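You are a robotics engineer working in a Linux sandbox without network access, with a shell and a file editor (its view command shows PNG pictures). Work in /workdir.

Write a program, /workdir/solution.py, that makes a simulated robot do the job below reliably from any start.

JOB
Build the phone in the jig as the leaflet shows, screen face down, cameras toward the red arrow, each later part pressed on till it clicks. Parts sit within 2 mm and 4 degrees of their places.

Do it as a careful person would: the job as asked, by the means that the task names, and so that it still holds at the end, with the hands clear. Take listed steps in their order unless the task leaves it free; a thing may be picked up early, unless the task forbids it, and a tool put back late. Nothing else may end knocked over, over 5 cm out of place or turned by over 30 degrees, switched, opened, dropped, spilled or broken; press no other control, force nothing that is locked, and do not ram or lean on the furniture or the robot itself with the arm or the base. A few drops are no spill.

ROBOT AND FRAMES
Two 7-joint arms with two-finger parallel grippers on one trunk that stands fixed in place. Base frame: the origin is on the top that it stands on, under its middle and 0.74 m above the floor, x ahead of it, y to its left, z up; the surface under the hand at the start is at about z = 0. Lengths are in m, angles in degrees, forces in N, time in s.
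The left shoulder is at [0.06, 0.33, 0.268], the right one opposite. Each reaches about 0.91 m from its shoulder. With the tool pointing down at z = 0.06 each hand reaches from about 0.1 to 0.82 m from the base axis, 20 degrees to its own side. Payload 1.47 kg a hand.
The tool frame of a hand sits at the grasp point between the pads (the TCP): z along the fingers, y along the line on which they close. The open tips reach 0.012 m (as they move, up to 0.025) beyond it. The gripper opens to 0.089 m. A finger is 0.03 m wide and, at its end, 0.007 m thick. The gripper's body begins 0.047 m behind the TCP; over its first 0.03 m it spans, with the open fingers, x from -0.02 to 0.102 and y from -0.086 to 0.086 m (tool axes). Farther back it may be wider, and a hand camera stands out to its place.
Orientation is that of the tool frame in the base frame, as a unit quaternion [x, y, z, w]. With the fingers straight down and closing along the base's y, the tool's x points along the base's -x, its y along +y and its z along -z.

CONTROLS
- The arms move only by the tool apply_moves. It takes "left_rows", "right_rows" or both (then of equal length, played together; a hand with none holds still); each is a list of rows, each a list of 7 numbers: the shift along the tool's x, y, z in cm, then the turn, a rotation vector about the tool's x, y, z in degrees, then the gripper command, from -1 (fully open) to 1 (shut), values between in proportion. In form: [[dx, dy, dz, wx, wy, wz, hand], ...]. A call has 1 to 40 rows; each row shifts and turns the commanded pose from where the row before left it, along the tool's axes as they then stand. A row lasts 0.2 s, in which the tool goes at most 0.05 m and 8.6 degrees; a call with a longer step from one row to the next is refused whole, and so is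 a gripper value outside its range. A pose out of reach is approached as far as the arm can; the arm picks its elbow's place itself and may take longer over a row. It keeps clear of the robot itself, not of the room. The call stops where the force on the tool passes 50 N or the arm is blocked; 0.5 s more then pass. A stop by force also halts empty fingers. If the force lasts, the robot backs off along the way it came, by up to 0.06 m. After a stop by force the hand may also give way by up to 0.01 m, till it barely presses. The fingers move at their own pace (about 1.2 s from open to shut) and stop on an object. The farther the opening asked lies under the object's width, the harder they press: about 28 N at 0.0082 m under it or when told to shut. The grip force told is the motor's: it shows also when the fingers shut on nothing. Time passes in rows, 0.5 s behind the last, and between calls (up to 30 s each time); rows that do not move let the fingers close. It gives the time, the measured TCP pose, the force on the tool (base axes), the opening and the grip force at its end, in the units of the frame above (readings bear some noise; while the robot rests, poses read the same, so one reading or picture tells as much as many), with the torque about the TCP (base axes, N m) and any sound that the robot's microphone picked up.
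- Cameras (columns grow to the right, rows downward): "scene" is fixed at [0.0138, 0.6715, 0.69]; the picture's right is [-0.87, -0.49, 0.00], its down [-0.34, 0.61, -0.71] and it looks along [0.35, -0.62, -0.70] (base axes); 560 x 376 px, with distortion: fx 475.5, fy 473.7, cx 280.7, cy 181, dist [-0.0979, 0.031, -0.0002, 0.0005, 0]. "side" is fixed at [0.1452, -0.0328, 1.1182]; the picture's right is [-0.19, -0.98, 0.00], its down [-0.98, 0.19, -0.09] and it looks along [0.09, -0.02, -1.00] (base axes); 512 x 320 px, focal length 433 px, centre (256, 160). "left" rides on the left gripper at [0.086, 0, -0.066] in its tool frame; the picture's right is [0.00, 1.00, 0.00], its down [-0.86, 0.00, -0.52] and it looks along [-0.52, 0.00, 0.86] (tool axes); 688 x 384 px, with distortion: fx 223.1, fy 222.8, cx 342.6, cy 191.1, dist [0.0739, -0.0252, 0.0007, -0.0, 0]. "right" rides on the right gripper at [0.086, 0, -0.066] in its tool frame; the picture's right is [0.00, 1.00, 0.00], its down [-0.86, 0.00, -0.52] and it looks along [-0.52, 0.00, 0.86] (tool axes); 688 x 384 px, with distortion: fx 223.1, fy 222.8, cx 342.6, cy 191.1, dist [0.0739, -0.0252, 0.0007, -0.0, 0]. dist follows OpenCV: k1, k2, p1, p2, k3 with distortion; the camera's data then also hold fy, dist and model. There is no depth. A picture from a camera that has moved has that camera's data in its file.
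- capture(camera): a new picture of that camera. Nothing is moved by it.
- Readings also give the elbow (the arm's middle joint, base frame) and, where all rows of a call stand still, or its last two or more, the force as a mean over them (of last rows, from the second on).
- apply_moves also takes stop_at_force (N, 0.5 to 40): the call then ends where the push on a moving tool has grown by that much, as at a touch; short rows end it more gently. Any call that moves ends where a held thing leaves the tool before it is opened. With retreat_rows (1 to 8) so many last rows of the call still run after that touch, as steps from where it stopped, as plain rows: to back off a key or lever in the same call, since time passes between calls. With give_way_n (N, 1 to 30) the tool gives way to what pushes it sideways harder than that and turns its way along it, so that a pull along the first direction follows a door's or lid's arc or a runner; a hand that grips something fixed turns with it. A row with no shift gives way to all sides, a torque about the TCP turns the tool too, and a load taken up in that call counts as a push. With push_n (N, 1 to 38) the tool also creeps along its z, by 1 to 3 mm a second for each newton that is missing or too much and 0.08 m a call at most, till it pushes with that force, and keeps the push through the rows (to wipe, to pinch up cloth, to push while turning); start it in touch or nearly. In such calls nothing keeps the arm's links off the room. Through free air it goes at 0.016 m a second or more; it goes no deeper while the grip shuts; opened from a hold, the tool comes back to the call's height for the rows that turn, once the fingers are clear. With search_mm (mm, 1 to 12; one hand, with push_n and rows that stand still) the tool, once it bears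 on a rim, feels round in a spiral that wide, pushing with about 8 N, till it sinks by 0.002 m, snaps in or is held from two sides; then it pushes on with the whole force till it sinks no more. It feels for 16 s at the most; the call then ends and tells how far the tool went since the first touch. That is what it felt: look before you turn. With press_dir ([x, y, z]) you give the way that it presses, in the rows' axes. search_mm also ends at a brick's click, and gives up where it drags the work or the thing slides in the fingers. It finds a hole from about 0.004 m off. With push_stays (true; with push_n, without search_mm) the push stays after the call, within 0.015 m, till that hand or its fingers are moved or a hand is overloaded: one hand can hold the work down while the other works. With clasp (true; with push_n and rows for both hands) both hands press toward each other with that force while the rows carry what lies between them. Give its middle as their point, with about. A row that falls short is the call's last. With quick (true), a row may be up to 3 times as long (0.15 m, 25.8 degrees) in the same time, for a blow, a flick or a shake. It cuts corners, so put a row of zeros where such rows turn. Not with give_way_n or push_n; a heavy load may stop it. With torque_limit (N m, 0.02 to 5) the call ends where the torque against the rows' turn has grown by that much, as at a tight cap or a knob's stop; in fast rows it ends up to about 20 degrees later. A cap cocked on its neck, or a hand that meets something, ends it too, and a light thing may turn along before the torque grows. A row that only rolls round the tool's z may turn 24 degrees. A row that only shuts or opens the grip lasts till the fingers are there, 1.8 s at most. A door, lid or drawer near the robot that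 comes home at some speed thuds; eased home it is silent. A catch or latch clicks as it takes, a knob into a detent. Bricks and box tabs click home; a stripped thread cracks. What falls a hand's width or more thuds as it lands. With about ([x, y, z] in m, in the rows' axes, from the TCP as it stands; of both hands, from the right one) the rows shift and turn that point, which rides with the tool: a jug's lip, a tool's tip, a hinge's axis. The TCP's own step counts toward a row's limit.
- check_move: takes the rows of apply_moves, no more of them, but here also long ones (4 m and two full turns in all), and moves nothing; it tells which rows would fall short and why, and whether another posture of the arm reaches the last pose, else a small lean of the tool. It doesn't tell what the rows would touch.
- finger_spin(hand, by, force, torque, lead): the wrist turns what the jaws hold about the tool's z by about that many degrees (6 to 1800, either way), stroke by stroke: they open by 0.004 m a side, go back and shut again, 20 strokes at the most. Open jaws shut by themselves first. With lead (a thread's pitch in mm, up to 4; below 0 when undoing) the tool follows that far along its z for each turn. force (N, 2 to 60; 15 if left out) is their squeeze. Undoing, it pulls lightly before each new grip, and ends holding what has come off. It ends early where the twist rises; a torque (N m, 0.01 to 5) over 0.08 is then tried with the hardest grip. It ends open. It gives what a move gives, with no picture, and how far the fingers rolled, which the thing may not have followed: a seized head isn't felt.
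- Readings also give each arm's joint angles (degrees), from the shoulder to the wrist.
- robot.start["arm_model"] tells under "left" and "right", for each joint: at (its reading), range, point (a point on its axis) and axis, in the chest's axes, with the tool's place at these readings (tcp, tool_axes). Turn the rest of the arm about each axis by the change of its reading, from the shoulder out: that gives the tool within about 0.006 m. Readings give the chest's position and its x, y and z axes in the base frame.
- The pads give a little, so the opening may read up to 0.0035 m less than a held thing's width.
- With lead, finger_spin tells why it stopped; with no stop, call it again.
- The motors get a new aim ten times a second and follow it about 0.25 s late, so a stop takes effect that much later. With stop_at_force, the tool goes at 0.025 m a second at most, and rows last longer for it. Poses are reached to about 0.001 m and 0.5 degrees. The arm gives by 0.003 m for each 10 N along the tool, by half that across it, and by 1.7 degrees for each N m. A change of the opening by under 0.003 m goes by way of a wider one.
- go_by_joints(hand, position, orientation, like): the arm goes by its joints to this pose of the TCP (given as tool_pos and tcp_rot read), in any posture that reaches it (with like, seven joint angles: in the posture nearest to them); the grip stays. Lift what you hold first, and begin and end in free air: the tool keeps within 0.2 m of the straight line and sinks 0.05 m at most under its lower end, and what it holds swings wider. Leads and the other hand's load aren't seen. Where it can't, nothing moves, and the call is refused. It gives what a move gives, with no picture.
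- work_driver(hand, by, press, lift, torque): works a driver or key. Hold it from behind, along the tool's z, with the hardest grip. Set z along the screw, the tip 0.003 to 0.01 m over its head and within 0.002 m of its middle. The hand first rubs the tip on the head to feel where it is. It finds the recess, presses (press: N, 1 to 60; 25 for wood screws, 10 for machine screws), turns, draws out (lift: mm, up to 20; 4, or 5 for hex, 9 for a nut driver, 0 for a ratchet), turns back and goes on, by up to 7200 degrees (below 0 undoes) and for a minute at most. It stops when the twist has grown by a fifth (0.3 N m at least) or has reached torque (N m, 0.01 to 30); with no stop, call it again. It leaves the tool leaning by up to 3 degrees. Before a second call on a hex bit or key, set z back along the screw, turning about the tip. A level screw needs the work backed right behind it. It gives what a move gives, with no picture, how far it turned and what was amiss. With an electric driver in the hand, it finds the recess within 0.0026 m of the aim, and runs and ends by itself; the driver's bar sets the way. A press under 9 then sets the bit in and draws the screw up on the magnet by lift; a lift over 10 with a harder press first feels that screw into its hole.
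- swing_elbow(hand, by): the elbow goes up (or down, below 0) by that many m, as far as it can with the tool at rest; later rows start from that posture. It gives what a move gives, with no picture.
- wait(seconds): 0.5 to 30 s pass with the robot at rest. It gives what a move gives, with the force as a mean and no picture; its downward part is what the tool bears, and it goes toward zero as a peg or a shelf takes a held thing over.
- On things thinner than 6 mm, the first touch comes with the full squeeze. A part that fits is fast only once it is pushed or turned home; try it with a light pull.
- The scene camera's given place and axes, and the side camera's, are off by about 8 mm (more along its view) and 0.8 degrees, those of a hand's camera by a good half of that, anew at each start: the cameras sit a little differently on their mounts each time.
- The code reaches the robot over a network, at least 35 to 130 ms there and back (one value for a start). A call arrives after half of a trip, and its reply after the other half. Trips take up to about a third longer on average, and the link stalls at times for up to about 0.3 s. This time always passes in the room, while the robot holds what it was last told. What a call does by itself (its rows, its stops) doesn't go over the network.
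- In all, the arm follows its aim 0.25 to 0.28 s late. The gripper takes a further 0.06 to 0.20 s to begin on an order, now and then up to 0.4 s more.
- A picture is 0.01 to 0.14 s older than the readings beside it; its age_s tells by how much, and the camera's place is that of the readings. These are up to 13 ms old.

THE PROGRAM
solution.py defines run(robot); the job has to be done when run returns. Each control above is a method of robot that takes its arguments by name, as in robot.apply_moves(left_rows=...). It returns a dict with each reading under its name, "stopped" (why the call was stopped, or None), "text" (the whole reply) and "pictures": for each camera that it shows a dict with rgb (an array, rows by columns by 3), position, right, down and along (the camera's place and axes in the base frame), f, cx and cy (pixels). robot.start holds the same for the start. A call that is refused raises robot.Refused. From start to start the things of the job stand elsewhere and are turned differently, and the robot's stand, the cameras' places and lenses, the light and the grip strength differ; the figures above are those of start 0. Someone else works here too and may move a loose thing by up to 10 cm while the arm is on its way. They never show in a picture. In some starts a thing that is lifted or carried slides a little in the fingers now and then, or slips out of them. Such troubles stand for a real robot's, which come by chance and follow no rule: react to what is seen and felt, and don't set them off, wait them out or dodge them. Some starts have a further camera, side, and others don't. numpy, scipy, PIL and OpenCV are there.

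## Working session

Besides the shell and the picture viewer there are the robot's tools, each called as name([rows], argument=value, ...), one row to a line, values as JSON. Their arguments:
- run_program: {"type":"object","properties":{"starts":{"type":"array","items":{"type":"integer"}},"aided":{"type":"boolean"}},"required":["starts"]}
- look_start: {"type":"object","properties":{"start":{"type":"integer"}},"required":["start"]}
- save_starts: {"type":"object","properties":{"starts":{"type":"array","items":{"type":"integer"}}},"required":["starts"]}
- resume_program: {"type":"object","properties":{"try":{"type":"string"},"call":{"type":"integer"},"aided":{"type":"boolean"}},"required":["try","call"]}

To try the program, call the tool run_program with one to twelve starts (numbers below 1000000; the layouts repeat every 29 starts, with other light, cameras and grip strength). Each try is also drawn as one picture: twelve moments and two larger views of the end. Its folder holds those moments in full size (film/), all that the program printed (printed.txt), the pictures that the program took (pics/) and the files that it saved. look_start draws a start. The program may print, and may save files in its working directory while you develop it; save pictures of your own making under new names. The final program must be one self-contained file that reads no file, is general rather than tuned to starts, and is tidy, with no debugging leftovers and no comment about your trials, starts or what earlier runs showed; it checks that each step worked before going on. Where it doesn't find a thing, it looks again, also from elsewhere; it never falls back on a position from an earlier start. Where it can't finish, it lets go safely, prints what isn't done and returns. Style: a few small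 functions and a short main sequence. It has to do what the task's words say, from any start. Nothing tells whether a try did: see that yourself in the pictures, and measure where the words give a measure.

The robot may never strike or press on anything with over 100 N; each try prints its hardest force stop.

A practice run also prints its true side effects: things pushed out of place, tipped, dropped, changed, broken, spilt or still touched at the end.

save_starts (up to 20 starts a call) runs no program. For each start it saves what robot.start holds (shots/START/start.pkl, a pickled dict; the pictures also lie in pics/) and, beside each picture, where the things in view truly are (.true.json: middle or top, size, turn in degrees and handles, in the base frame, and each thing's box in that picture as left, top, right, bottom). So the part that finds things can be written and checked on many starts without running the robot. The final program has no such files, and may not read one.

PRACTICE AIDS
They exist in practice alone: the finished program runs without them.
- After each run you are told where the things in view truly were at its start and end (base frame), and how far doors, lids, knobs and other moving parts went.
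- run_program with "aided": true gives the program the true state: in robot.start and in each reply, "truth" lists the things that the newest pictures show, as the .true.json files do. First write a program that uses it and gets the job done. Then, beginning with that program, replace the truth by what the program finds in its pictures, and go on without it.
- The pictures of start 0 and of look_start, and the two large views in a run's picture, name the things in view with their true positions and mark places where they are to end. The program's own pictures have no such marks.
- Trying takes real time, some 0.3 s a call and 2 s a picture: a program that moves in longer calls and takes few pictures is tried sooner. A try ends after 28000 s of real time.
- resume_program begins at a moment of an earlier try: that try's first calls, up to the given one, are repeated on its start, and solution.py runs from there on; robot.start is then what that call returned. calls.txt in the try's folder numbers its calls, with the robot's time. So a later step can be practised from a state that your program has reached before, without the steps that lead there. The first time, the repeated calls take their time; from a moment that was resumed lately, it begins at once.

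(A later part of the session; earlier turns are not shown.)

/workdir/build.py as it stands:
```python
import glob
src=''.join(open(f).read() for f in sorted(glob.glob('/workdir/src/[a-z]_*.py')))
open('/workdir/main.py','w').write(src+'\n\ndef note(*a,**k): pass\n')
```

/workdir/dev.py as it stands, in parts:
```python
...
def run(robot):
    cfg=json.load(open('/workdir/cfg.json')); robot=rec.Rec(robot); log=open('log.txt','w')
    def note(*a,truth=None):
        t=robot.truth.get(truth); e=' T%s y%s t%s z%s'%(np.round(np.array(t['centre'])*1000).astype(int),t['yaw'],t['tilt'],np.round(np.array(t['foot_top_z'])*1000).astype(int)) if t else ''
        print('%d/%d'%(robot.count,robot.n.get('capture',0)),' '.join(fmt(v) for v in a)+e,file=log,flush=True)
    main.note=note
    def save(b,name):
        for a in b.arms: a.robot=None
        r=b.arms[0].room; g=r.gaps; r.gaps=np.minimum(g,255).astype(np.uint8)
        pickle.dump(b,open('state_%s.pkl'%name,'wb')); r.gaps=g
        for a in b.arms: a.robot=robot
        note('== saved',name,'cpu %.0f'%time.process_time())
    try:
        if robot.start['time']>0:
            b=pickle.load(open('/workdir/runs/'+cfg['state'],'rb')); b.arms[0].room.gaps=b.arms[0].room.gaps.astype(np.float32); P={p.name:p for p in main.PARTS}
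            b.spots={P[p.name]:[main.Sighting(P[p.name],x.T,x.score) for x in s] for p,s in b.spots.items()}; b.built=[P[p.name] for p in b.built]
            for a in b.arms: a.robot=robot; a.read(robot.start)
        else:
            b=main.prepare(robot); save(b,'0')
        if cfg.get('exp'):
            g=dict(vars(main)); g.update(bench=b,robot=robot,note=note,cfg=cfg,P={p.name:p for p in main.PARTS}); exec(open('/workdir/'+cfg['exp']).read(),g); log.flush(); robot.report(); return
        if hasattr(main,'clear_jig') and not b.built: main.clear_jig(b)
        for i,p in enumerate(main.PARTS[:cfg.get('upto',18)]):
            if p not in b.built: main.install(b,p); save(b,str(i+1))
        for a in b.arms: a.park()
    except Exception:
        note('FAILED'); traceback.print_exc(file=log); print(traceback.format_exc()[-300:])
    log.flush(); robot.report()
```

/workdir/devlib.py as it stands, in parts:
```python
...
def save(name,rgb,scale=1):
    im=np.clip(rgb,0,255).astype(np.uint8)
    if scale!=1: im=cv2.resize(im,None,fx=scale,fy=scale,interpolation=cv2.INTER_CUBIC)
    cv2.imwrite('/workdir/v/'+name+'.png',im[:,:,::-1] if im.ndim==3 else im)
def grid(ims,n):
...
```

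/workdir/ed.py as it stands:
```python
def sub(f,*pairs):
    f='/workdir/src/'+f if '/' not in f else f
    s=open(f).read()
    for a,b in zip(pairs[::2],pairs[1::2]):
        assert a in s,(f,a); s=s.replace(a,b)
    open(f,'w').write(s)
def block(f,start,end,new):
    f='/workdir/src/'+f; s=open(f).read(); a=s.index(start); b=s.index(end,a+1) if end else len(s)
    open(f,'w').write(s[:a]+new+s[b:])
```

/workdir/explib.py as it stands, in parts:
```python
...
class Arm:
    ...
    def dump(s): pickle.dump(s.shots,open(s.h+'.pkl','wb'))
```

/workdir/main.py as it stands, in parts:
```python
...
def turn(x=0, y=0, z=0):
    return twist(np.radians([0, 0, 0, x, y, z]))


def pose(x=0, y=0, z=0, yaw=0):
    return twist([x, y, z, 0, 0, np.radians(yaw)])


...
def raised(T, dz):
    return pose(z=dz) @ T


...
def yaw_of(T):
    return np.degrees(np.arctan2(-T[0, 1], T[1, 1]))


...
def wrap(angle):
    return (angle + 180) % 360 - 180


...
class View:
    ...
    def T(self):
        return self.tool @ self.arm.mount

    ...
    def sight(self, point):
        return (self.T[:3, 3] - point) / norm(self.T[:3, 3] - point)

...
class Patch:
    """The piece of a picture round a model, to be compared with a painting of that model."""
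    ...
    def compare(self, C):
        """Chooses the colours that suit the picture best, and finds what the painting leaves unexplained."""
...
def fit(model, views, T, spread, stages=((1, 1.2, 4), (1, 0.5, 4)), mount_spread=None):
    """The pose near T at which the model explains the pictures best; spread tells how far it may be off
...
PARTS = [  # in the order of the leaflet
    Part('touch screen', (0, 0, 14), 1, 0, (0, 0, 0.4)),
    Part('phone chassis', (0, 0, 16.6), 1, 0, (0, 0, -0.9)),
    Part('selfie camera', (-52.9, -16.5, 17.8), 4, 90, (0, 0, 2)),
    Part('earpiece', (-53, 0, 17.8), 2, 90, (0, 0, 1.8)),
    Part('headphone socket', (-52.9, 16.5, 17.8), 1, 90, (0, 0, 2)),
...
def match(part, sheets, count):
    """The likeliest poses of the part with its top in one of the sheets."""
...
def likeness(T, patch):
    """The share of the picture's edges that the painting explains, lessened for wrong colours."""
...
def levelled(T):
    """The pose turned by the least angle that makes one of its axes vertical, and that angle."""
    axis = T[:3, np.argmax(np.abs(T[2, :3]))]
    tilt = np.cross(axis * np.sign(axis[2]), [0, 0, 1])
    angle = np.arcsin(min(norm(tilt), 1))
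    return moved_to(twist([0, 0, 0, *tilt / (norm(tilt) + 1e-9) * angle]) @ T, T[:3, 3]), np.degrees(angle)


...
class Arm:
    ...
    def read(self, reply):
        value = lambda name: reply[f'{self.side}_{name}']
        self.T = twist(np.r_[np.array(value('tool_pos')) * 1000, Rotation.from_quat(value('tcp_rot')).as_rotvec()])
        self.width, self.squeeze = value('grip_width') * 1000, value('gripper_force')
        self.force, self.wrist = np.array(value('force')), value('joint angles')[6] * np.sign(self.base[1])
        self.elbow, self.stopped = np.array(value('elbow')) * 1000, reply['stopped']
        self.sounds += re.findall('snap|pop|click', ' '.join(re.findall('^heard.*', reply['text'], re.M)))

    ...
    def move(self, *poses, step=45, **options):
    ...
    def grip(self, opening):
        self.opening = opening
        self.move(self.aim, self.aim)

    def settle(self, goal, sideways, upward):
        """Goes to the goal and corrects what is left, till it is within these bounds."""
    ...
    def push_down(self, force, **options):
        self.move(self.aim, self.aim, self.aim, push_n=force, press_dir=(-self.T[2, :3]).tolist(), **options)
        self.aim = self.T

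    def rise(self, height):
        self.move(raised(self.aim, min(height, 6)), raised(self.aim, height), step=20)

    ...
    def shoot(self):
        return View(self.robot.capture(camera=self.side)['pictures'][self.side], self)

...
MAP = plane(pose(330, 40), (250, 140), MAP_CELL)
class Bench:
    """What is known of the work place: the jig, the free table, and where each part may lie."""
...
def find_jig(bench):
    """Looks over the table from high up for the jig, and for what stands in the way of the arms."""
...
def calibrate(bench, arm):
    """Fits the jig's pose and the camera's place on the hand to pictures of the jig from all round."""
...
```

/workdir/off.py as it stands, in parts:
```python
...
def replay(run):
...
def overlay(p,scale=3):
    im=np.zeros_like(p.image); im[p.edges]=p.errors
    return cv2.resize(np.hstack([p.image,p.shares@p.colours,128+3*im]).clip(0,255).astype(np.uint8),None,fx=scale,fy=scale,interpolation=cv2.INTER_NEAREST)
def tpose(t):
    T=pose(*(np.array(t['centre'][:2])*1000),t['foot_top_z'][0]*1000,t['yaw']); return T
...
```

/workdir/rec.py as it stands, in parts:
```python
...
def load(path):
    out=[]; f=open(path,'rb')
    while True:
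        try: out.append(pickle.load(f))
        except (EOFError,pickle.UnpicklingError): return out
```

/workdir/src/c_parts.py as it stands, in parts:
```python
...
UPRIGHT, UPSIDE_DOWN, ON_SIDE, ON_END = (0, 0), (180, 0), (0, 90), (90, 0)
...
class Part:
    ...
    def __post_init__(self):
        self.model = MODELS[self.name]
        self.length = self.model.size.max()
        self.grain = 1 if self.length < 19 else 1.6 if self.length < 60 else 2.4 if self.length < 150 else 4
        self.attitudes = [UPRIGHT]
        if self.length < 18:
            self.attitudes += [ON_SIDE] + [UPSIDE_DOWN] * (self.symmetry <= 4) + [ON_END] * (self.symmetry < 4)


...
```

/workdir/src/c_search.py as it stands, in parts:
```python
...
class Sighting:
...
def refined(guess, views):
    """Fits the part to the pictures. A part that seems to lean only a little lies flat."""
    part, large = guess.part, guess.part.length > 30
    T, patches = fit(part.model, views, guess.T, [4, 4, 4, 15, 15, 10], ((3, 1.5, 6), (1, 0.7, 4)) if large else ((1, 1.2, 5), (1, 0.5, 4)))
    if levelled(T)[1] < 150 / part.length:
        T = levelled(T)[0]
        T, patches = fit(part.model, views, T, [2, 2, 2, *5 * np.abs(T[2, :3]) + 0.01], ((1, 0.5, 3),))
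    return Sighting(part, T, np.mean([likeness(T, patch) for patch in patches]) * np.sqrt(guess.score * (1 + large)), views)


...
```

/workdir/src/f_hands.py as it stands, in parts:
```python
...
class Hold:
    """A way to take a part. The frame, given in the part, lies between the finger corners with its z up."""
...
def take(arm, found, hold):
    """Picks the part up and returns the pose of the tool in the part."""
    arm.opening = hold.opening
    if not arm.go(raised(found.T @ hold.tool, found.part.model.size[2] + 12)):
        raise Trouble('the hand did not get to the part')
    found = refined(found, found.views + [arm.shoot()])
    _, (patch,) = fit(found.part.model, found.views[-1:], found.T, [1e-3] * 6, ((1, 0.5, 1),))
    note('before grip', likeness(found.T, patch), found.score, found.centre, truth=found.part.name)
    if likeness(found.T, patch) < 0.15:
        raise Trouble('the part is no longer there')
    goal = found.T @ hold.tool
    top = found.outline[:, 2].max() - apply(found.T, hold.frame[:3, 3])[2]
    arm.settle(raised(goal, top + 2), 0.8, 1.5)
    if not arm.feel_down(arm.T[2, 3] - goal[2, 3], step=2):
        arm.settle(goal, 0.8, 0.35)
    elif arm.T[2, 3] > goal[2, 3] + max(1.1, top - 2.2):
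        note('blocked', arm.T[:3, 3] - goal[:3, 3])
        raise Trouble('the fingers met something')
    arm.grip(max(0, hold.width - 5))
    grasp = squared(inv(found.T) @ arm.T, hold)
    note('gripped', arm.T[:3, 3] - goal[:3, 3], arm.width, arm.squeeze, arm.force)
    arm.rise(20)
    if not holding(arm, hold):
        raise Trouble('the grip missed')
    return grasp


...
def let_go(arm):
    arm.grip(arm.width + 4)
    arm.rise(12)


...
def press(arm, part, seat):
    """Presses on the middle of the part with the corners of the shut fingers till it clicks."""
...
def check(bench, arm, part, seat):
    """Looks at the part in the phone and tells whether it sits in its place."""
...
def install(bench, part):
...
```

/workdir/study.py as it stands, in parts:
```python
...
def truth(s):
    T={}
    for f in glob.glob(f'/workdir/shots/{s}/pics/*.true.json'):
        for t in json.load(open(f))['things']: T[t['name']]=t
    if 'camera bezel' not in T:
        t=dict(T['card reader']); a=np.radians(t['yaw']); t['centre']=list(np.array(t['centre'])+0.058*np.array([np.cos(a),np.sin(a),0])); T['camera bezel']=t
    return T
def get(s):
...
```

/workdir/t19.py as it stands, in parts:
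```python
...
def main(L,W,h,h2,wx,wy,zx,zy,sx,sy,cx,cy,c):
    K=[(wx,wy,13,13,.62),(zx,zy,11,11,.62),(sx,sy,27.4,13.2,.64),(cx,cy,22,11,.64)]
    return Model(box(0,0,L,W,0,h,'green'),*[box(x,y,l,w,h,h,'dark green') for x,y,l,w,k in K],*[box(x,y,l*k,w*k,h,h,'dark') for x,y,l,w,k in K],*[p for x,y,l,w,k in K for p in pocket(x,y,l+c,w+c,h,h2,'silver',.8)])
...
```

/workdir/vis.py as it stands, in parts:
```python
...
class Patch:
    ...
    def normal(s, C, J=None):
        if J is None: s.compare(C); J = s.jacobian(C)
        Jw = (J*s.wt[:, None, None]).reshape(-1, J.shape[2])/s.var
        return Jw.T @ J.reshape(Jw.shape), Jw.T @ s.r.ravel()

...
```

```bash
cd /workdir && export OMP_NUM_THREADS=1 OPENBLAS_NUM_THREADS=1 && cat >> off.py <<'E'
def from_state(run,state='0'):
    arms,V,R=replay(run); b=pickle.load(open(f'/workdir/runs/{run}/state_{state}.pkl','rb'))
    for a in b.arms:
        o=arms[a.side]; o.jig,o.mount,o.blur,o.cast=a.jig,a.mount,a.blur,a.cast
    return arms,{v.call:v for v in V},R,b
PN={p.name:p for p in PARTS}
def grid(ims,w=1500):
    rows=[[]]
    for im in ims:
        if rows[-1] and sum(i.shape[1]+4 for i in rows[-1])+im.shape[1]>w: rows.append([])
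        rows[-1].append(im)
    out=[]
    for r in rows:
        h=max(i.shape[0] for i in r); x=np.hstack([np.pad(i,((0,h-i.shape[0]+4),(0,4),(0,0))) for i in r]); out.append(np.pad(x,((0,0),(0,max(0,w+8-x.shape[1])),(0,0)))[:,:w+8])
    return np.vstack(out)
def save(im,name): cv2.imwrite('/workdir/v/'+name,im[...,::-1])
E
cat > t31.py <<'E'
from off import *
arms,V,R,b=from_state('022_start13')
ims=[]
for name,calls in (('mainboard',(457,460,485,522,532,540)),('pouch battery',(706,)),('back shell',(818,829,838)),('zoom camera',(581,))):
    for c in calls:
        v=V[c]; p=PN[name]; T=tpose(v.truth[name])
        T,(pa,)=fit(p.model,[v],T,[1,1,.5,.5,.5,1])
        print(name,c,likeness(T,pa),1-np.sum(pa.errors**2)/np.sum(pa.contrast**2))
        o=overlay(pa,1); s=min(740/o.shape[1],220/o.shape[0]); ims.append(cv2.resize(o,None,fx=s,fy=s,interpolation=cv2.INTER_CUBIC))
save(grid(ims),'a.png')
E
python t31.py
```

```text
mainboard 457 0.32545415855174026 0.3403411
mainboard 460 0.47130703910188676 0.47485673
mainboard 485 0.38625932346045866 0.39168936
mainboard 522 0.34754573066211697 0.40016204
mainboard 532 0.4106035472729749 0.48935318
mainboard 540 0.2967971178805486 0.32293105
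pouch battery 706 0.06753166331773883 0.072532594
back shell 818 0.3604026087292118 0.3624488
back shell 829 -0.03274917362105216 -0.034938812
back shell 838 0.22755482644687403 0.23099738
zoom camera 581 0.1951894237754533 0.19886076
```

View /workdir/v/a.png

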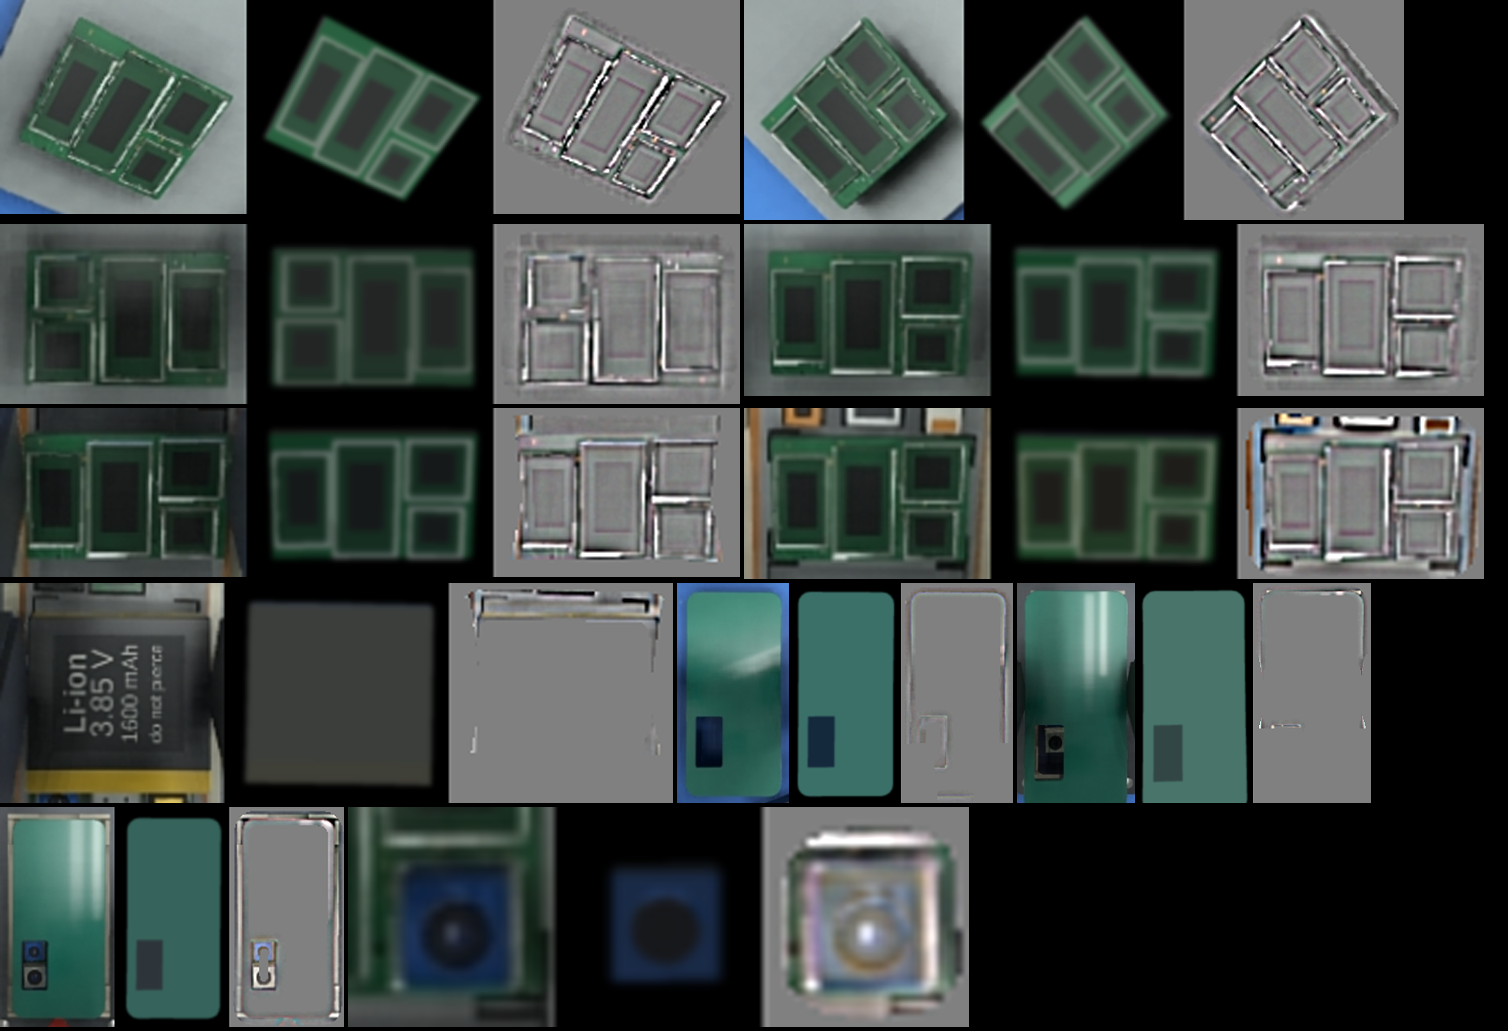

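```bash
cd /workdir && export OMP_NUM_THREADS=1 OPENBLAS_NUM_THREADS=1 && cat > t32.py <<'E'
from off import *
import re
arms,V,R,b=from_state('022_start13')
L=open('runs/022_start13/log.txt').read().split('\n'); cur=None
for l in L:
    m=re.match(r'(\d+)/\d+ (examined (.*?) \d|before grip|in hand|check)',l)
    if not m: continue
    if m[3]: cur=m[3]
    c=int(m[1]); v=V[c]; p=PN[cur]
    if p.length<30 and not m[2].startswith('check'): continue
    t=v.truth[cur]; T=tpose(t)
    if t['tilt']>2: continue
    T,(pa,)=fit(p.model,[v],T,[1,1,.5,.5,.5,1])
    def lk(T,co,so):
        q=Patch(p.model,v,T,co,so); q.compare(inv(v.T)@T); return likeness(T,q)
    print(c,m[2][:8].ljust(8),cur[:12].ljust(12),pa.step,' | '.join('%.2f (%.2f)'%(lk(T,co,so),max(lk(T@pose(*d),co,so) for d in ((4,0,0,0),(0,4,0,0),(15,15,0,0),(-10,5,0,20)))) for co,so in ((1,.5),(1,1.2),(2,1),(3,1),(4,1))))
E
python t32.py
```

```text
124 examined touch screen 1 0.80 (0.33) | 0.89 (0.32) | 0.90 (0.38) | 0.87 (0.47) | 0.84 (0.57)
128 before g touch screen 1 0.78 (0.13) | 0.87 (0.08) | 0.83 (0.23) | 0.81 (0.39) | 0.79 (0.45)
138 in hand  touch screen 1 0.45 (0.06) | 0.54 (0.01) | 0.65 (0.09) | 0.66 (0.24) | 0.64 (0.35)
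149 check    touch screen 1 0.43 (0.23) | 0.49 (0.25) | 0.50 (0.32) | 0.58 (0.43) | 0.52 (0.41)
157 examined phone chassi 1 0.75 (0.21) | 0.86 (0.22) | 0.80 (0.30) | 0.74 (0.40) | 0.66 (0.49)
161 before g phone chassi 1 0.66 (0.15) | 0.83 (0.19) | 0.77 (0.21) | 0.70 (0.35) | 0.64 (0.45)
178 in hand  phone chassi 1 0.50 (0.13) | 0.62 (0.17) | 0.60 (0.24) | 0.57 (0.29) | 0.45 (0.29)
200 check    phone chassi 1 0.37 (0.14) | 0.45 (0.21) | 0.45 (0.33) | 0.43 (0.37) | 0.39 (0.35)
242 check    selfie camer 1 0.48 (0.28) | 0.58 (0.31) | 0.42 (0.38) | 0.35 (0.53) | 0.35 (0.49)
279 check    earpiece     1 0.40 (0.48) | 0.44 (0.65) | 0.25 (0.57) | 0.40 (0.40) | 0.36 (0.35)
329 check    headphone so 1 0.79 (0.29) | 0.87 (0.42) | 0.70 (0.40) | 0.57 (0.41) | 0.52 (0.43)
365 check    port board   1 0.59 (0.21) | 0.71 (0.29) | 0.68 (0.37) | 0.67 (0.45) | 0.57 (0.56)
399 check    vibration mo 1 0.60 (0.27) | 0.70 (0.28) | 0.68 (0.41) | 0.64 (0.52) | 0.54 (0.42)
450 check    loudspeaker  1 0.64 (0.19) | 0.84 (0.30) | 0.71 (0.36) | 0.50 (0.29) | 0.42 (0.30)
457 examined mainboard    1 0.33 (0.08) | 0.50 (0.18) | 0.79 (0.43) | 0.87 (0.57) | 0.82 (0.60)
460 examined mainboard    1 0.48 (0.18) | 0.67 (0.31) | 0.74 (0.48) | 0.67 (0.54) | 0.63 (0.57)
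472 examined mainboard    1 0.50 (0.38) | 0.70 (0.55) | 0.68 (0.61) | 0.62 (0.59) | 0.60 (0.72)
478 examined mainboard    1 0.40 (0.17) | 0.64 (0.32) | 0.82 (0.50) | 0.84 (0.60) | 0.82 (0.62)
481 examined mainboard    1 0.50 (0.18) | 0.67 (0.31) | 0.74 (0.47) | 0.65 (0.53) | 0.66 (0.56)
485 before g mainboard    1 0.39 (0.12) | 0.64 (0.22) | 0.69 (0.32) | 0.73 (0.47) | 0.62 (0.51)
493 examined mainboard    1 0.35 (0.12) | 0.56 (0.22) | 0.80 (0.36) | 0.88 (0.50) | 0.86 (0.58)
496 examined mainboard    1 0.48 (0.30) | 0.72 (0.48) | 0.74 (0.60) | 0.68 (0.62) | 0.66 (0.68)
509 examined mainboard    1 0.49 (0.17) | 0.69 (0.29) | 0.84 (0.50) | 0.86 (0.66) | 0.81 (0.70)
515 examined mainboard    1 0.47 (0.11) | 0.71 (0.14) | 0.85 (0.38) | 0.84 (0.52) | 0.77 (0.61)
518 examined mainboard    1 0.41 (0.06) | 0.68 (0.09) | 0.88 (0.40) | 0.83 (0.58) | 0.69 (0.61)
522 before g mainboard    1 0.34 (0.04) | 0.54 (0.08) | 0.73 (0.29) | 0.74 (0.45) | 0.64 (0.63)
532 in hand  mainboard    1 0.41 (0.14) | 0.58 (0.22) | 0.73 (0.39) | 0.65 (0.49) | 0.49 (0.48)
540 check    mainboard    1 0.30 (0.13) | 0.48 (0.26) | 0.45 (0.37) | 0.45 (0.45) | 0.39 (0.41)
581 check    zoom camera  1 0.20 (0.14) | 0.39 (0.24) | 0.41 (0.30) | 0.37 (0.41) | 0.26 (0.43)
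624 check    wide camera  1 0.77 (0.18) | 0.83 (0.18) | 0.73 (0.21) | 0.49 (0.31) | 0.36 (0.35)
651 check    card reader  1 0.55 (0.18) | 0.56 (0.25) | 0.53 (0.37) | 0.39 (0.33) | 0.36 (0.34)
680 check    chip shield  1 0.71 (0.36) | 0.80 (0.40) | 0.60 (0.40) | 0.62 (0.50) | 0.66 (0.57)
690 examined pouch batter 1 0.71 (0.54) | 0.82 (0.63) | 0.76 (0.68) | 0.73 (0.62) | 0.73 (0.62)
694 before g pouch batter 1 0.81 (0.60) | 0.88 (0.66) | 0.84 (0.65) | 0.70 (0.57) | 0.59 (0.56)
706 in hand  pouch batter 1 0.04 (0.08) | 0.16 (0.14) | 0.17 (0.21) | 0.18 (0.27) | 0.15 (0.36)
716 check    pouch batter 1 0.57 (0.51) | 0.70 (0.62) | 0.59 (0.50) | 0.47 (0.35) | 0.30 (0.27)
747 in hand  speaker cove 1 0.66 (0.34) | 0.68 (0.33) | 0.67 (0.44) | 0.73 (0.67) | 0.78 (0.63)
758 check    speaker cove 1 0.64 (0.32) | 0.66 (0.33) | 0.59 (0.35) | 0.59 (0.41) | 0.52 (0.40)
768 examined board cover  1 0.71 (0.30) | 0.82 (0.31) | 0.87 (0.40) | 0.90 (0.53) | 0.92 (0.64)
774 before g board cover  1 0.72 (0.13) | 0.79 (0.12) | 0.79 (0.27) | 0.74 (0.35) | 0.72 (0.48)
785 in hand  board cover  1 0.55 (0.18) | 0.64 (0.18) | 0.72 (0.29) | 0.80 (0.53) | 0.82 (0.63)
797 check    board cover  1 0.34 (0.09) | 0.43 (0.13) | 0.58 (0.21) | 0.65 (0.29) | 0.59 (0.38)
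808 examined back shell   1 0.76 (0.52) | 0.77 (0.53) | 0.68 (0.49) | 0.61 (0.50) | 0.61 (0.53)
818 before g back shell   1 0.36 (-0.31) | 0.37 (-0.32) | 0.33 (-0.01) | 0.26 (0.08) | 0.20 (0.16)
829 in hand  back shell   1 -0.03 (-0.32) | -0.15 (-0.26) | 0.24 (0.19) | 0.24 (0.20) | 0.25 (0.27)
838 check    back shell   1 0.22 (0.15) | 0.09 (-0.00) | -0.05 (0.05) | 0.26 (0.17) | 0.34 (0.33)
845 examined camera bezel 1 0.61 (0.17) | 0.61 (0.27) | 0.41 (0.33) | 0.31 (0.31) | 0.27 (0.39)
849 before g camera bezel 1 0.88 (0.07) | 0.92 (0.11) | 0.88 (0.29) | 0.81 (0.47) | 0.58 (0.36)
859 in hand  camera bezel 1 0.75 (0.18) | 0.74 (0.24) | 0.62 (0.27) | 0.58 (0.42) | 0.60 (0.41)
871 check    camera bezel 1 0.83 (0.07) | 0.87 (0.13) | 0.74 (0.29) | 0.76 (0.49) | 0.72 (0.49)
```

```bash
cd /workdir && export OMP_NUM_THREADS=1 OPENBLAS_NUM_THREADS=1 && cat > t33.py <<'E'
from off import *
import itertools
arms,V,R,b=from_state('022_start13')
p=PN['mainboard']; cs=[453,457,460,475,478,481,489,493,496,512,515,518,485,522]; cs=[c for c in V if 450<c<525 and norm(V[c].T[:2,3]-[283,-282])<90 and V[c].T[2,3]<190]; print(cs)
T0=tpose(V[457].truth['mainboard']); rng=np.random.default_rng(0)
pairs=[(a,c) for a,c in itertools.combinations(cs,2) if V[a].sight(T0[:3,3])@V[c].sight(T0[:3,3])<.8][::3]
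for last in ((1,.5,3),(1,1.2,3),(2,.7,3),(2,1,3)):
    out=[];t=time.time()
    for a,c in pairs:
        T=T0@pose(*rng.normal(0,1,3),rng.normal(0,2)); vs=[V[a],V[c]]
        T,ps=fit(p.model,vs,T,[4,4,4,15,15,10],((3,1.5,6),last))
        T=levelled(T)[0]; T,ps=fit(p.model,vs,T,[2,2,2,.01,.01,5],(last,))
        out.append([*(inv(T0)@T)[:3,3],yaw_of(inv(T0)@T),np.mean([likeness(T,q) for q in ps])])
    out=np.array(out); print(last,len(out),out.mean(0),out.std(0),(time.time()-t)/len(out))
E
python t33.py
```

```text
[454, 457, 472, 475, 478, 485, 490, 493, 506, 512, 515, 518, 522]
(1, 0.5, 3) 12 [-0.    0.39  0.03  0.29  0.39] [0.41 0.5  0.61 0.12 0.03] 0.6165377100308737
(1, 1.2, 3) 12 [0.08 0.4  0.02 0.39 0.59] [0.43 0.43 0.61 0.11 0.06] 0.6529692014058431
(2, 0.7, 3) 12 [ 0.03  0.42 -0.04  0.51  0.71] [0.5  0.47 0.68 0.15 0.05] 0.3460937738418579
(2, 1, 3) 12 [ 0.09  0.33 -0.26  0.61  0.77] [0.52 0.36 0.83 0.18 0.04] 0.37042319774627686
```

```bash
cd /workdir && export OMP_NUM_THREADS=1 OPENBLAS_NUM_THREADS=1 && python - <<'E'
from ed import sub
sub('c_search.py',"""    part, large = guess.part, guess.part.length > 30
    T, patches = fit(part.model, views, guess.T, [4, 4, 4, 15, 15, 10], ((3, 1.5, 6), (1, 0.7, 4)) if large else ((1, 1.2, 5), (1, 0.5, 4)))""",
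"""    part, large = guess.part, guess.part.length > 30
    T, patches = fit(part.model, views, guess.T, [4, 4, 4, 15, 15, 10], ((3, 1.5, 6) if large else (1, 1.2, 5), (1, part.softness, 4)))""",
"((1, 0.5, 3),))","((1, part.softness, 3),))")
sub('c_parts.py',"        self.attitudes = [UPRIGHT]\n","        self.softness = 1.2 if self.length > 30 else 0.5  # large parts glint\n        self.attitudes = [UPRIGHT]\n")
sub('f_hands.py',"[1e-3] * 6, ((1, 0.5, 1),))","[1e-3] * 6, ((1, 1.2, 1),))","likeness(found.T, patch) < 0.15","likeness(found.T, patch) < 0.1")
sub('/workdir/dev.py',"""        else:
            b=main.prepare""","""        elif cfg.get('fast'):
            b=main.Bench(robot); main.find_jig(b)
            for a in b.arms[::-1]: main.calibrate(b,a)
            T=pickle.load(open('/workdir/truths.pkl','rb'))[start%29]; b.free=np.full(main.MAP.shape[:2],200.)
            for p in main.PARTS:
                t=T.get(p.name); b.spots[p]=[main.Sighting(p,main.pose(t['centre'][0]*1000,t['centre'][1]*1000,t['foot_top_z'][0]*1000,t['yaw']),.6)] if t else []
            save(b,'0')
        else:
            b=main.prepare""","    main.note=note\n","    main.note=note; start=int(os.getcwd().split('start')[-1])\n","g.update(bench=b,","g.update(main=main,start=start,bench=b,")
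import study,pickle
pickle.dump({s:study.truth(s) for s in range(29)},open('truths.pkl','wb'))
E
cat > x2.py <<'E'
variant={3:'T',4:'T',9:'push',15:'push',20:'push',21:'low',26:'low',27:'low'}[start]
def st(arm,tag,goal):
    note(tag,arm.T[:3,3]-goal[:3,3],'aim',arm.aim[:3,3]-goal[:3,3],'F',np.array(robot.last.get(arm.side+'_mean force',arm.force)),'M',np.array(robot.last[arm.side+'_torque'])*100,arm.sounds,'w',arm.width)
for n in ('touch screen','phone chassis','mainboard'): install(bench,P[n])
def release(arm):
    g=arm.T.copy(); st(arm,'before release',g)
    arm.opening=arm.width+4
    if variant=='low': a=raised(arm.aim,-1); arm.move(a,a)
    else: arm.move(arm.aim,arm.aim,push_n=2,press_dir=(-arm.T[2,:3]).tolist(),give_way_n=2); arm.aim=arm.T
    st(arm,'released',g)
    arm.rise(12)
main.let_go=release
old=main.check
def check2(bench,arm,part,seat):
    if 'pop' in arm.sounds:
        arm.sounds.clear(); main.press(arm,part,seat)
    main.check.last=arm,seat
    return old(bench,arm,part,seat)
main.check=check2
names={3:['zoom camera'],4:['chip shield']}.get(start,['zoom camera','wide camera','card reader','chip shield'])
for n in names: install(bench,P[n])
if variant=='T':
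    arm,seat=check2.last; part=P[names[0]]
    a=min(range(0,360,90),key=lambda a:abs(wrap(yaw_of(seat)+a-yaw_of(arm.T))))
    hold=Hold(pose(0,0,part.grip[2]+.6,a),part.model.size[1 if a%180==0 else 0],30)
    goal=seat@hold.tool
    arm.opening=hold.opening; arm.move(raised(goal,12)); arm.grip(hold.opening)
    arm.settle(raised(goal,5),.5,1); arm.settle(goal,.5,.4); arm.sounds.clear()
    arm.grip(hold.width-5); st(arm,'gripped',goal); note('heading',yaw_of(goal))
    home=arm.aim
    for name,d in (('up',(0,0,1)),('+x',(1,0,0)),('-x',(-1,0,0)),('+y',(0,1,0)),('-y',(0,-1,0)),('down',(0,0,-1)),('yaw',None),('up',(0,0,1))):
        if arm.sounds.count('pop')>arm.sounds.count('snap'):
            for f in (2,3,5,7):
                arm.push_down(f); st(arm,'push %d'%f,goal)
                if arm.sounds[-1]=='snap': break
            arm.move(home,home,home); st(arm,'back',goal)
        arm.sounds.clear()
        for k in range(1,12):
            a=pose(*np.array(d)*.5*k)@home if d else home@inv(hold.tool)@turn(z=.4*k)@hold.tool
            arm.move(a,a,a,a); st(arm,name,goal)
            if 'pop' in arm.sounds or norm(arm.force)>14: break
        arm.move(home,home,home); st(arm,'back',goal)
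    let_go(arm); st(arm,'let go',goal); arm.shoot()
E
python build.py; echo '{"fast":true,"exp":"x2.py"}' > cfg.json
```

```text
(no output)
```

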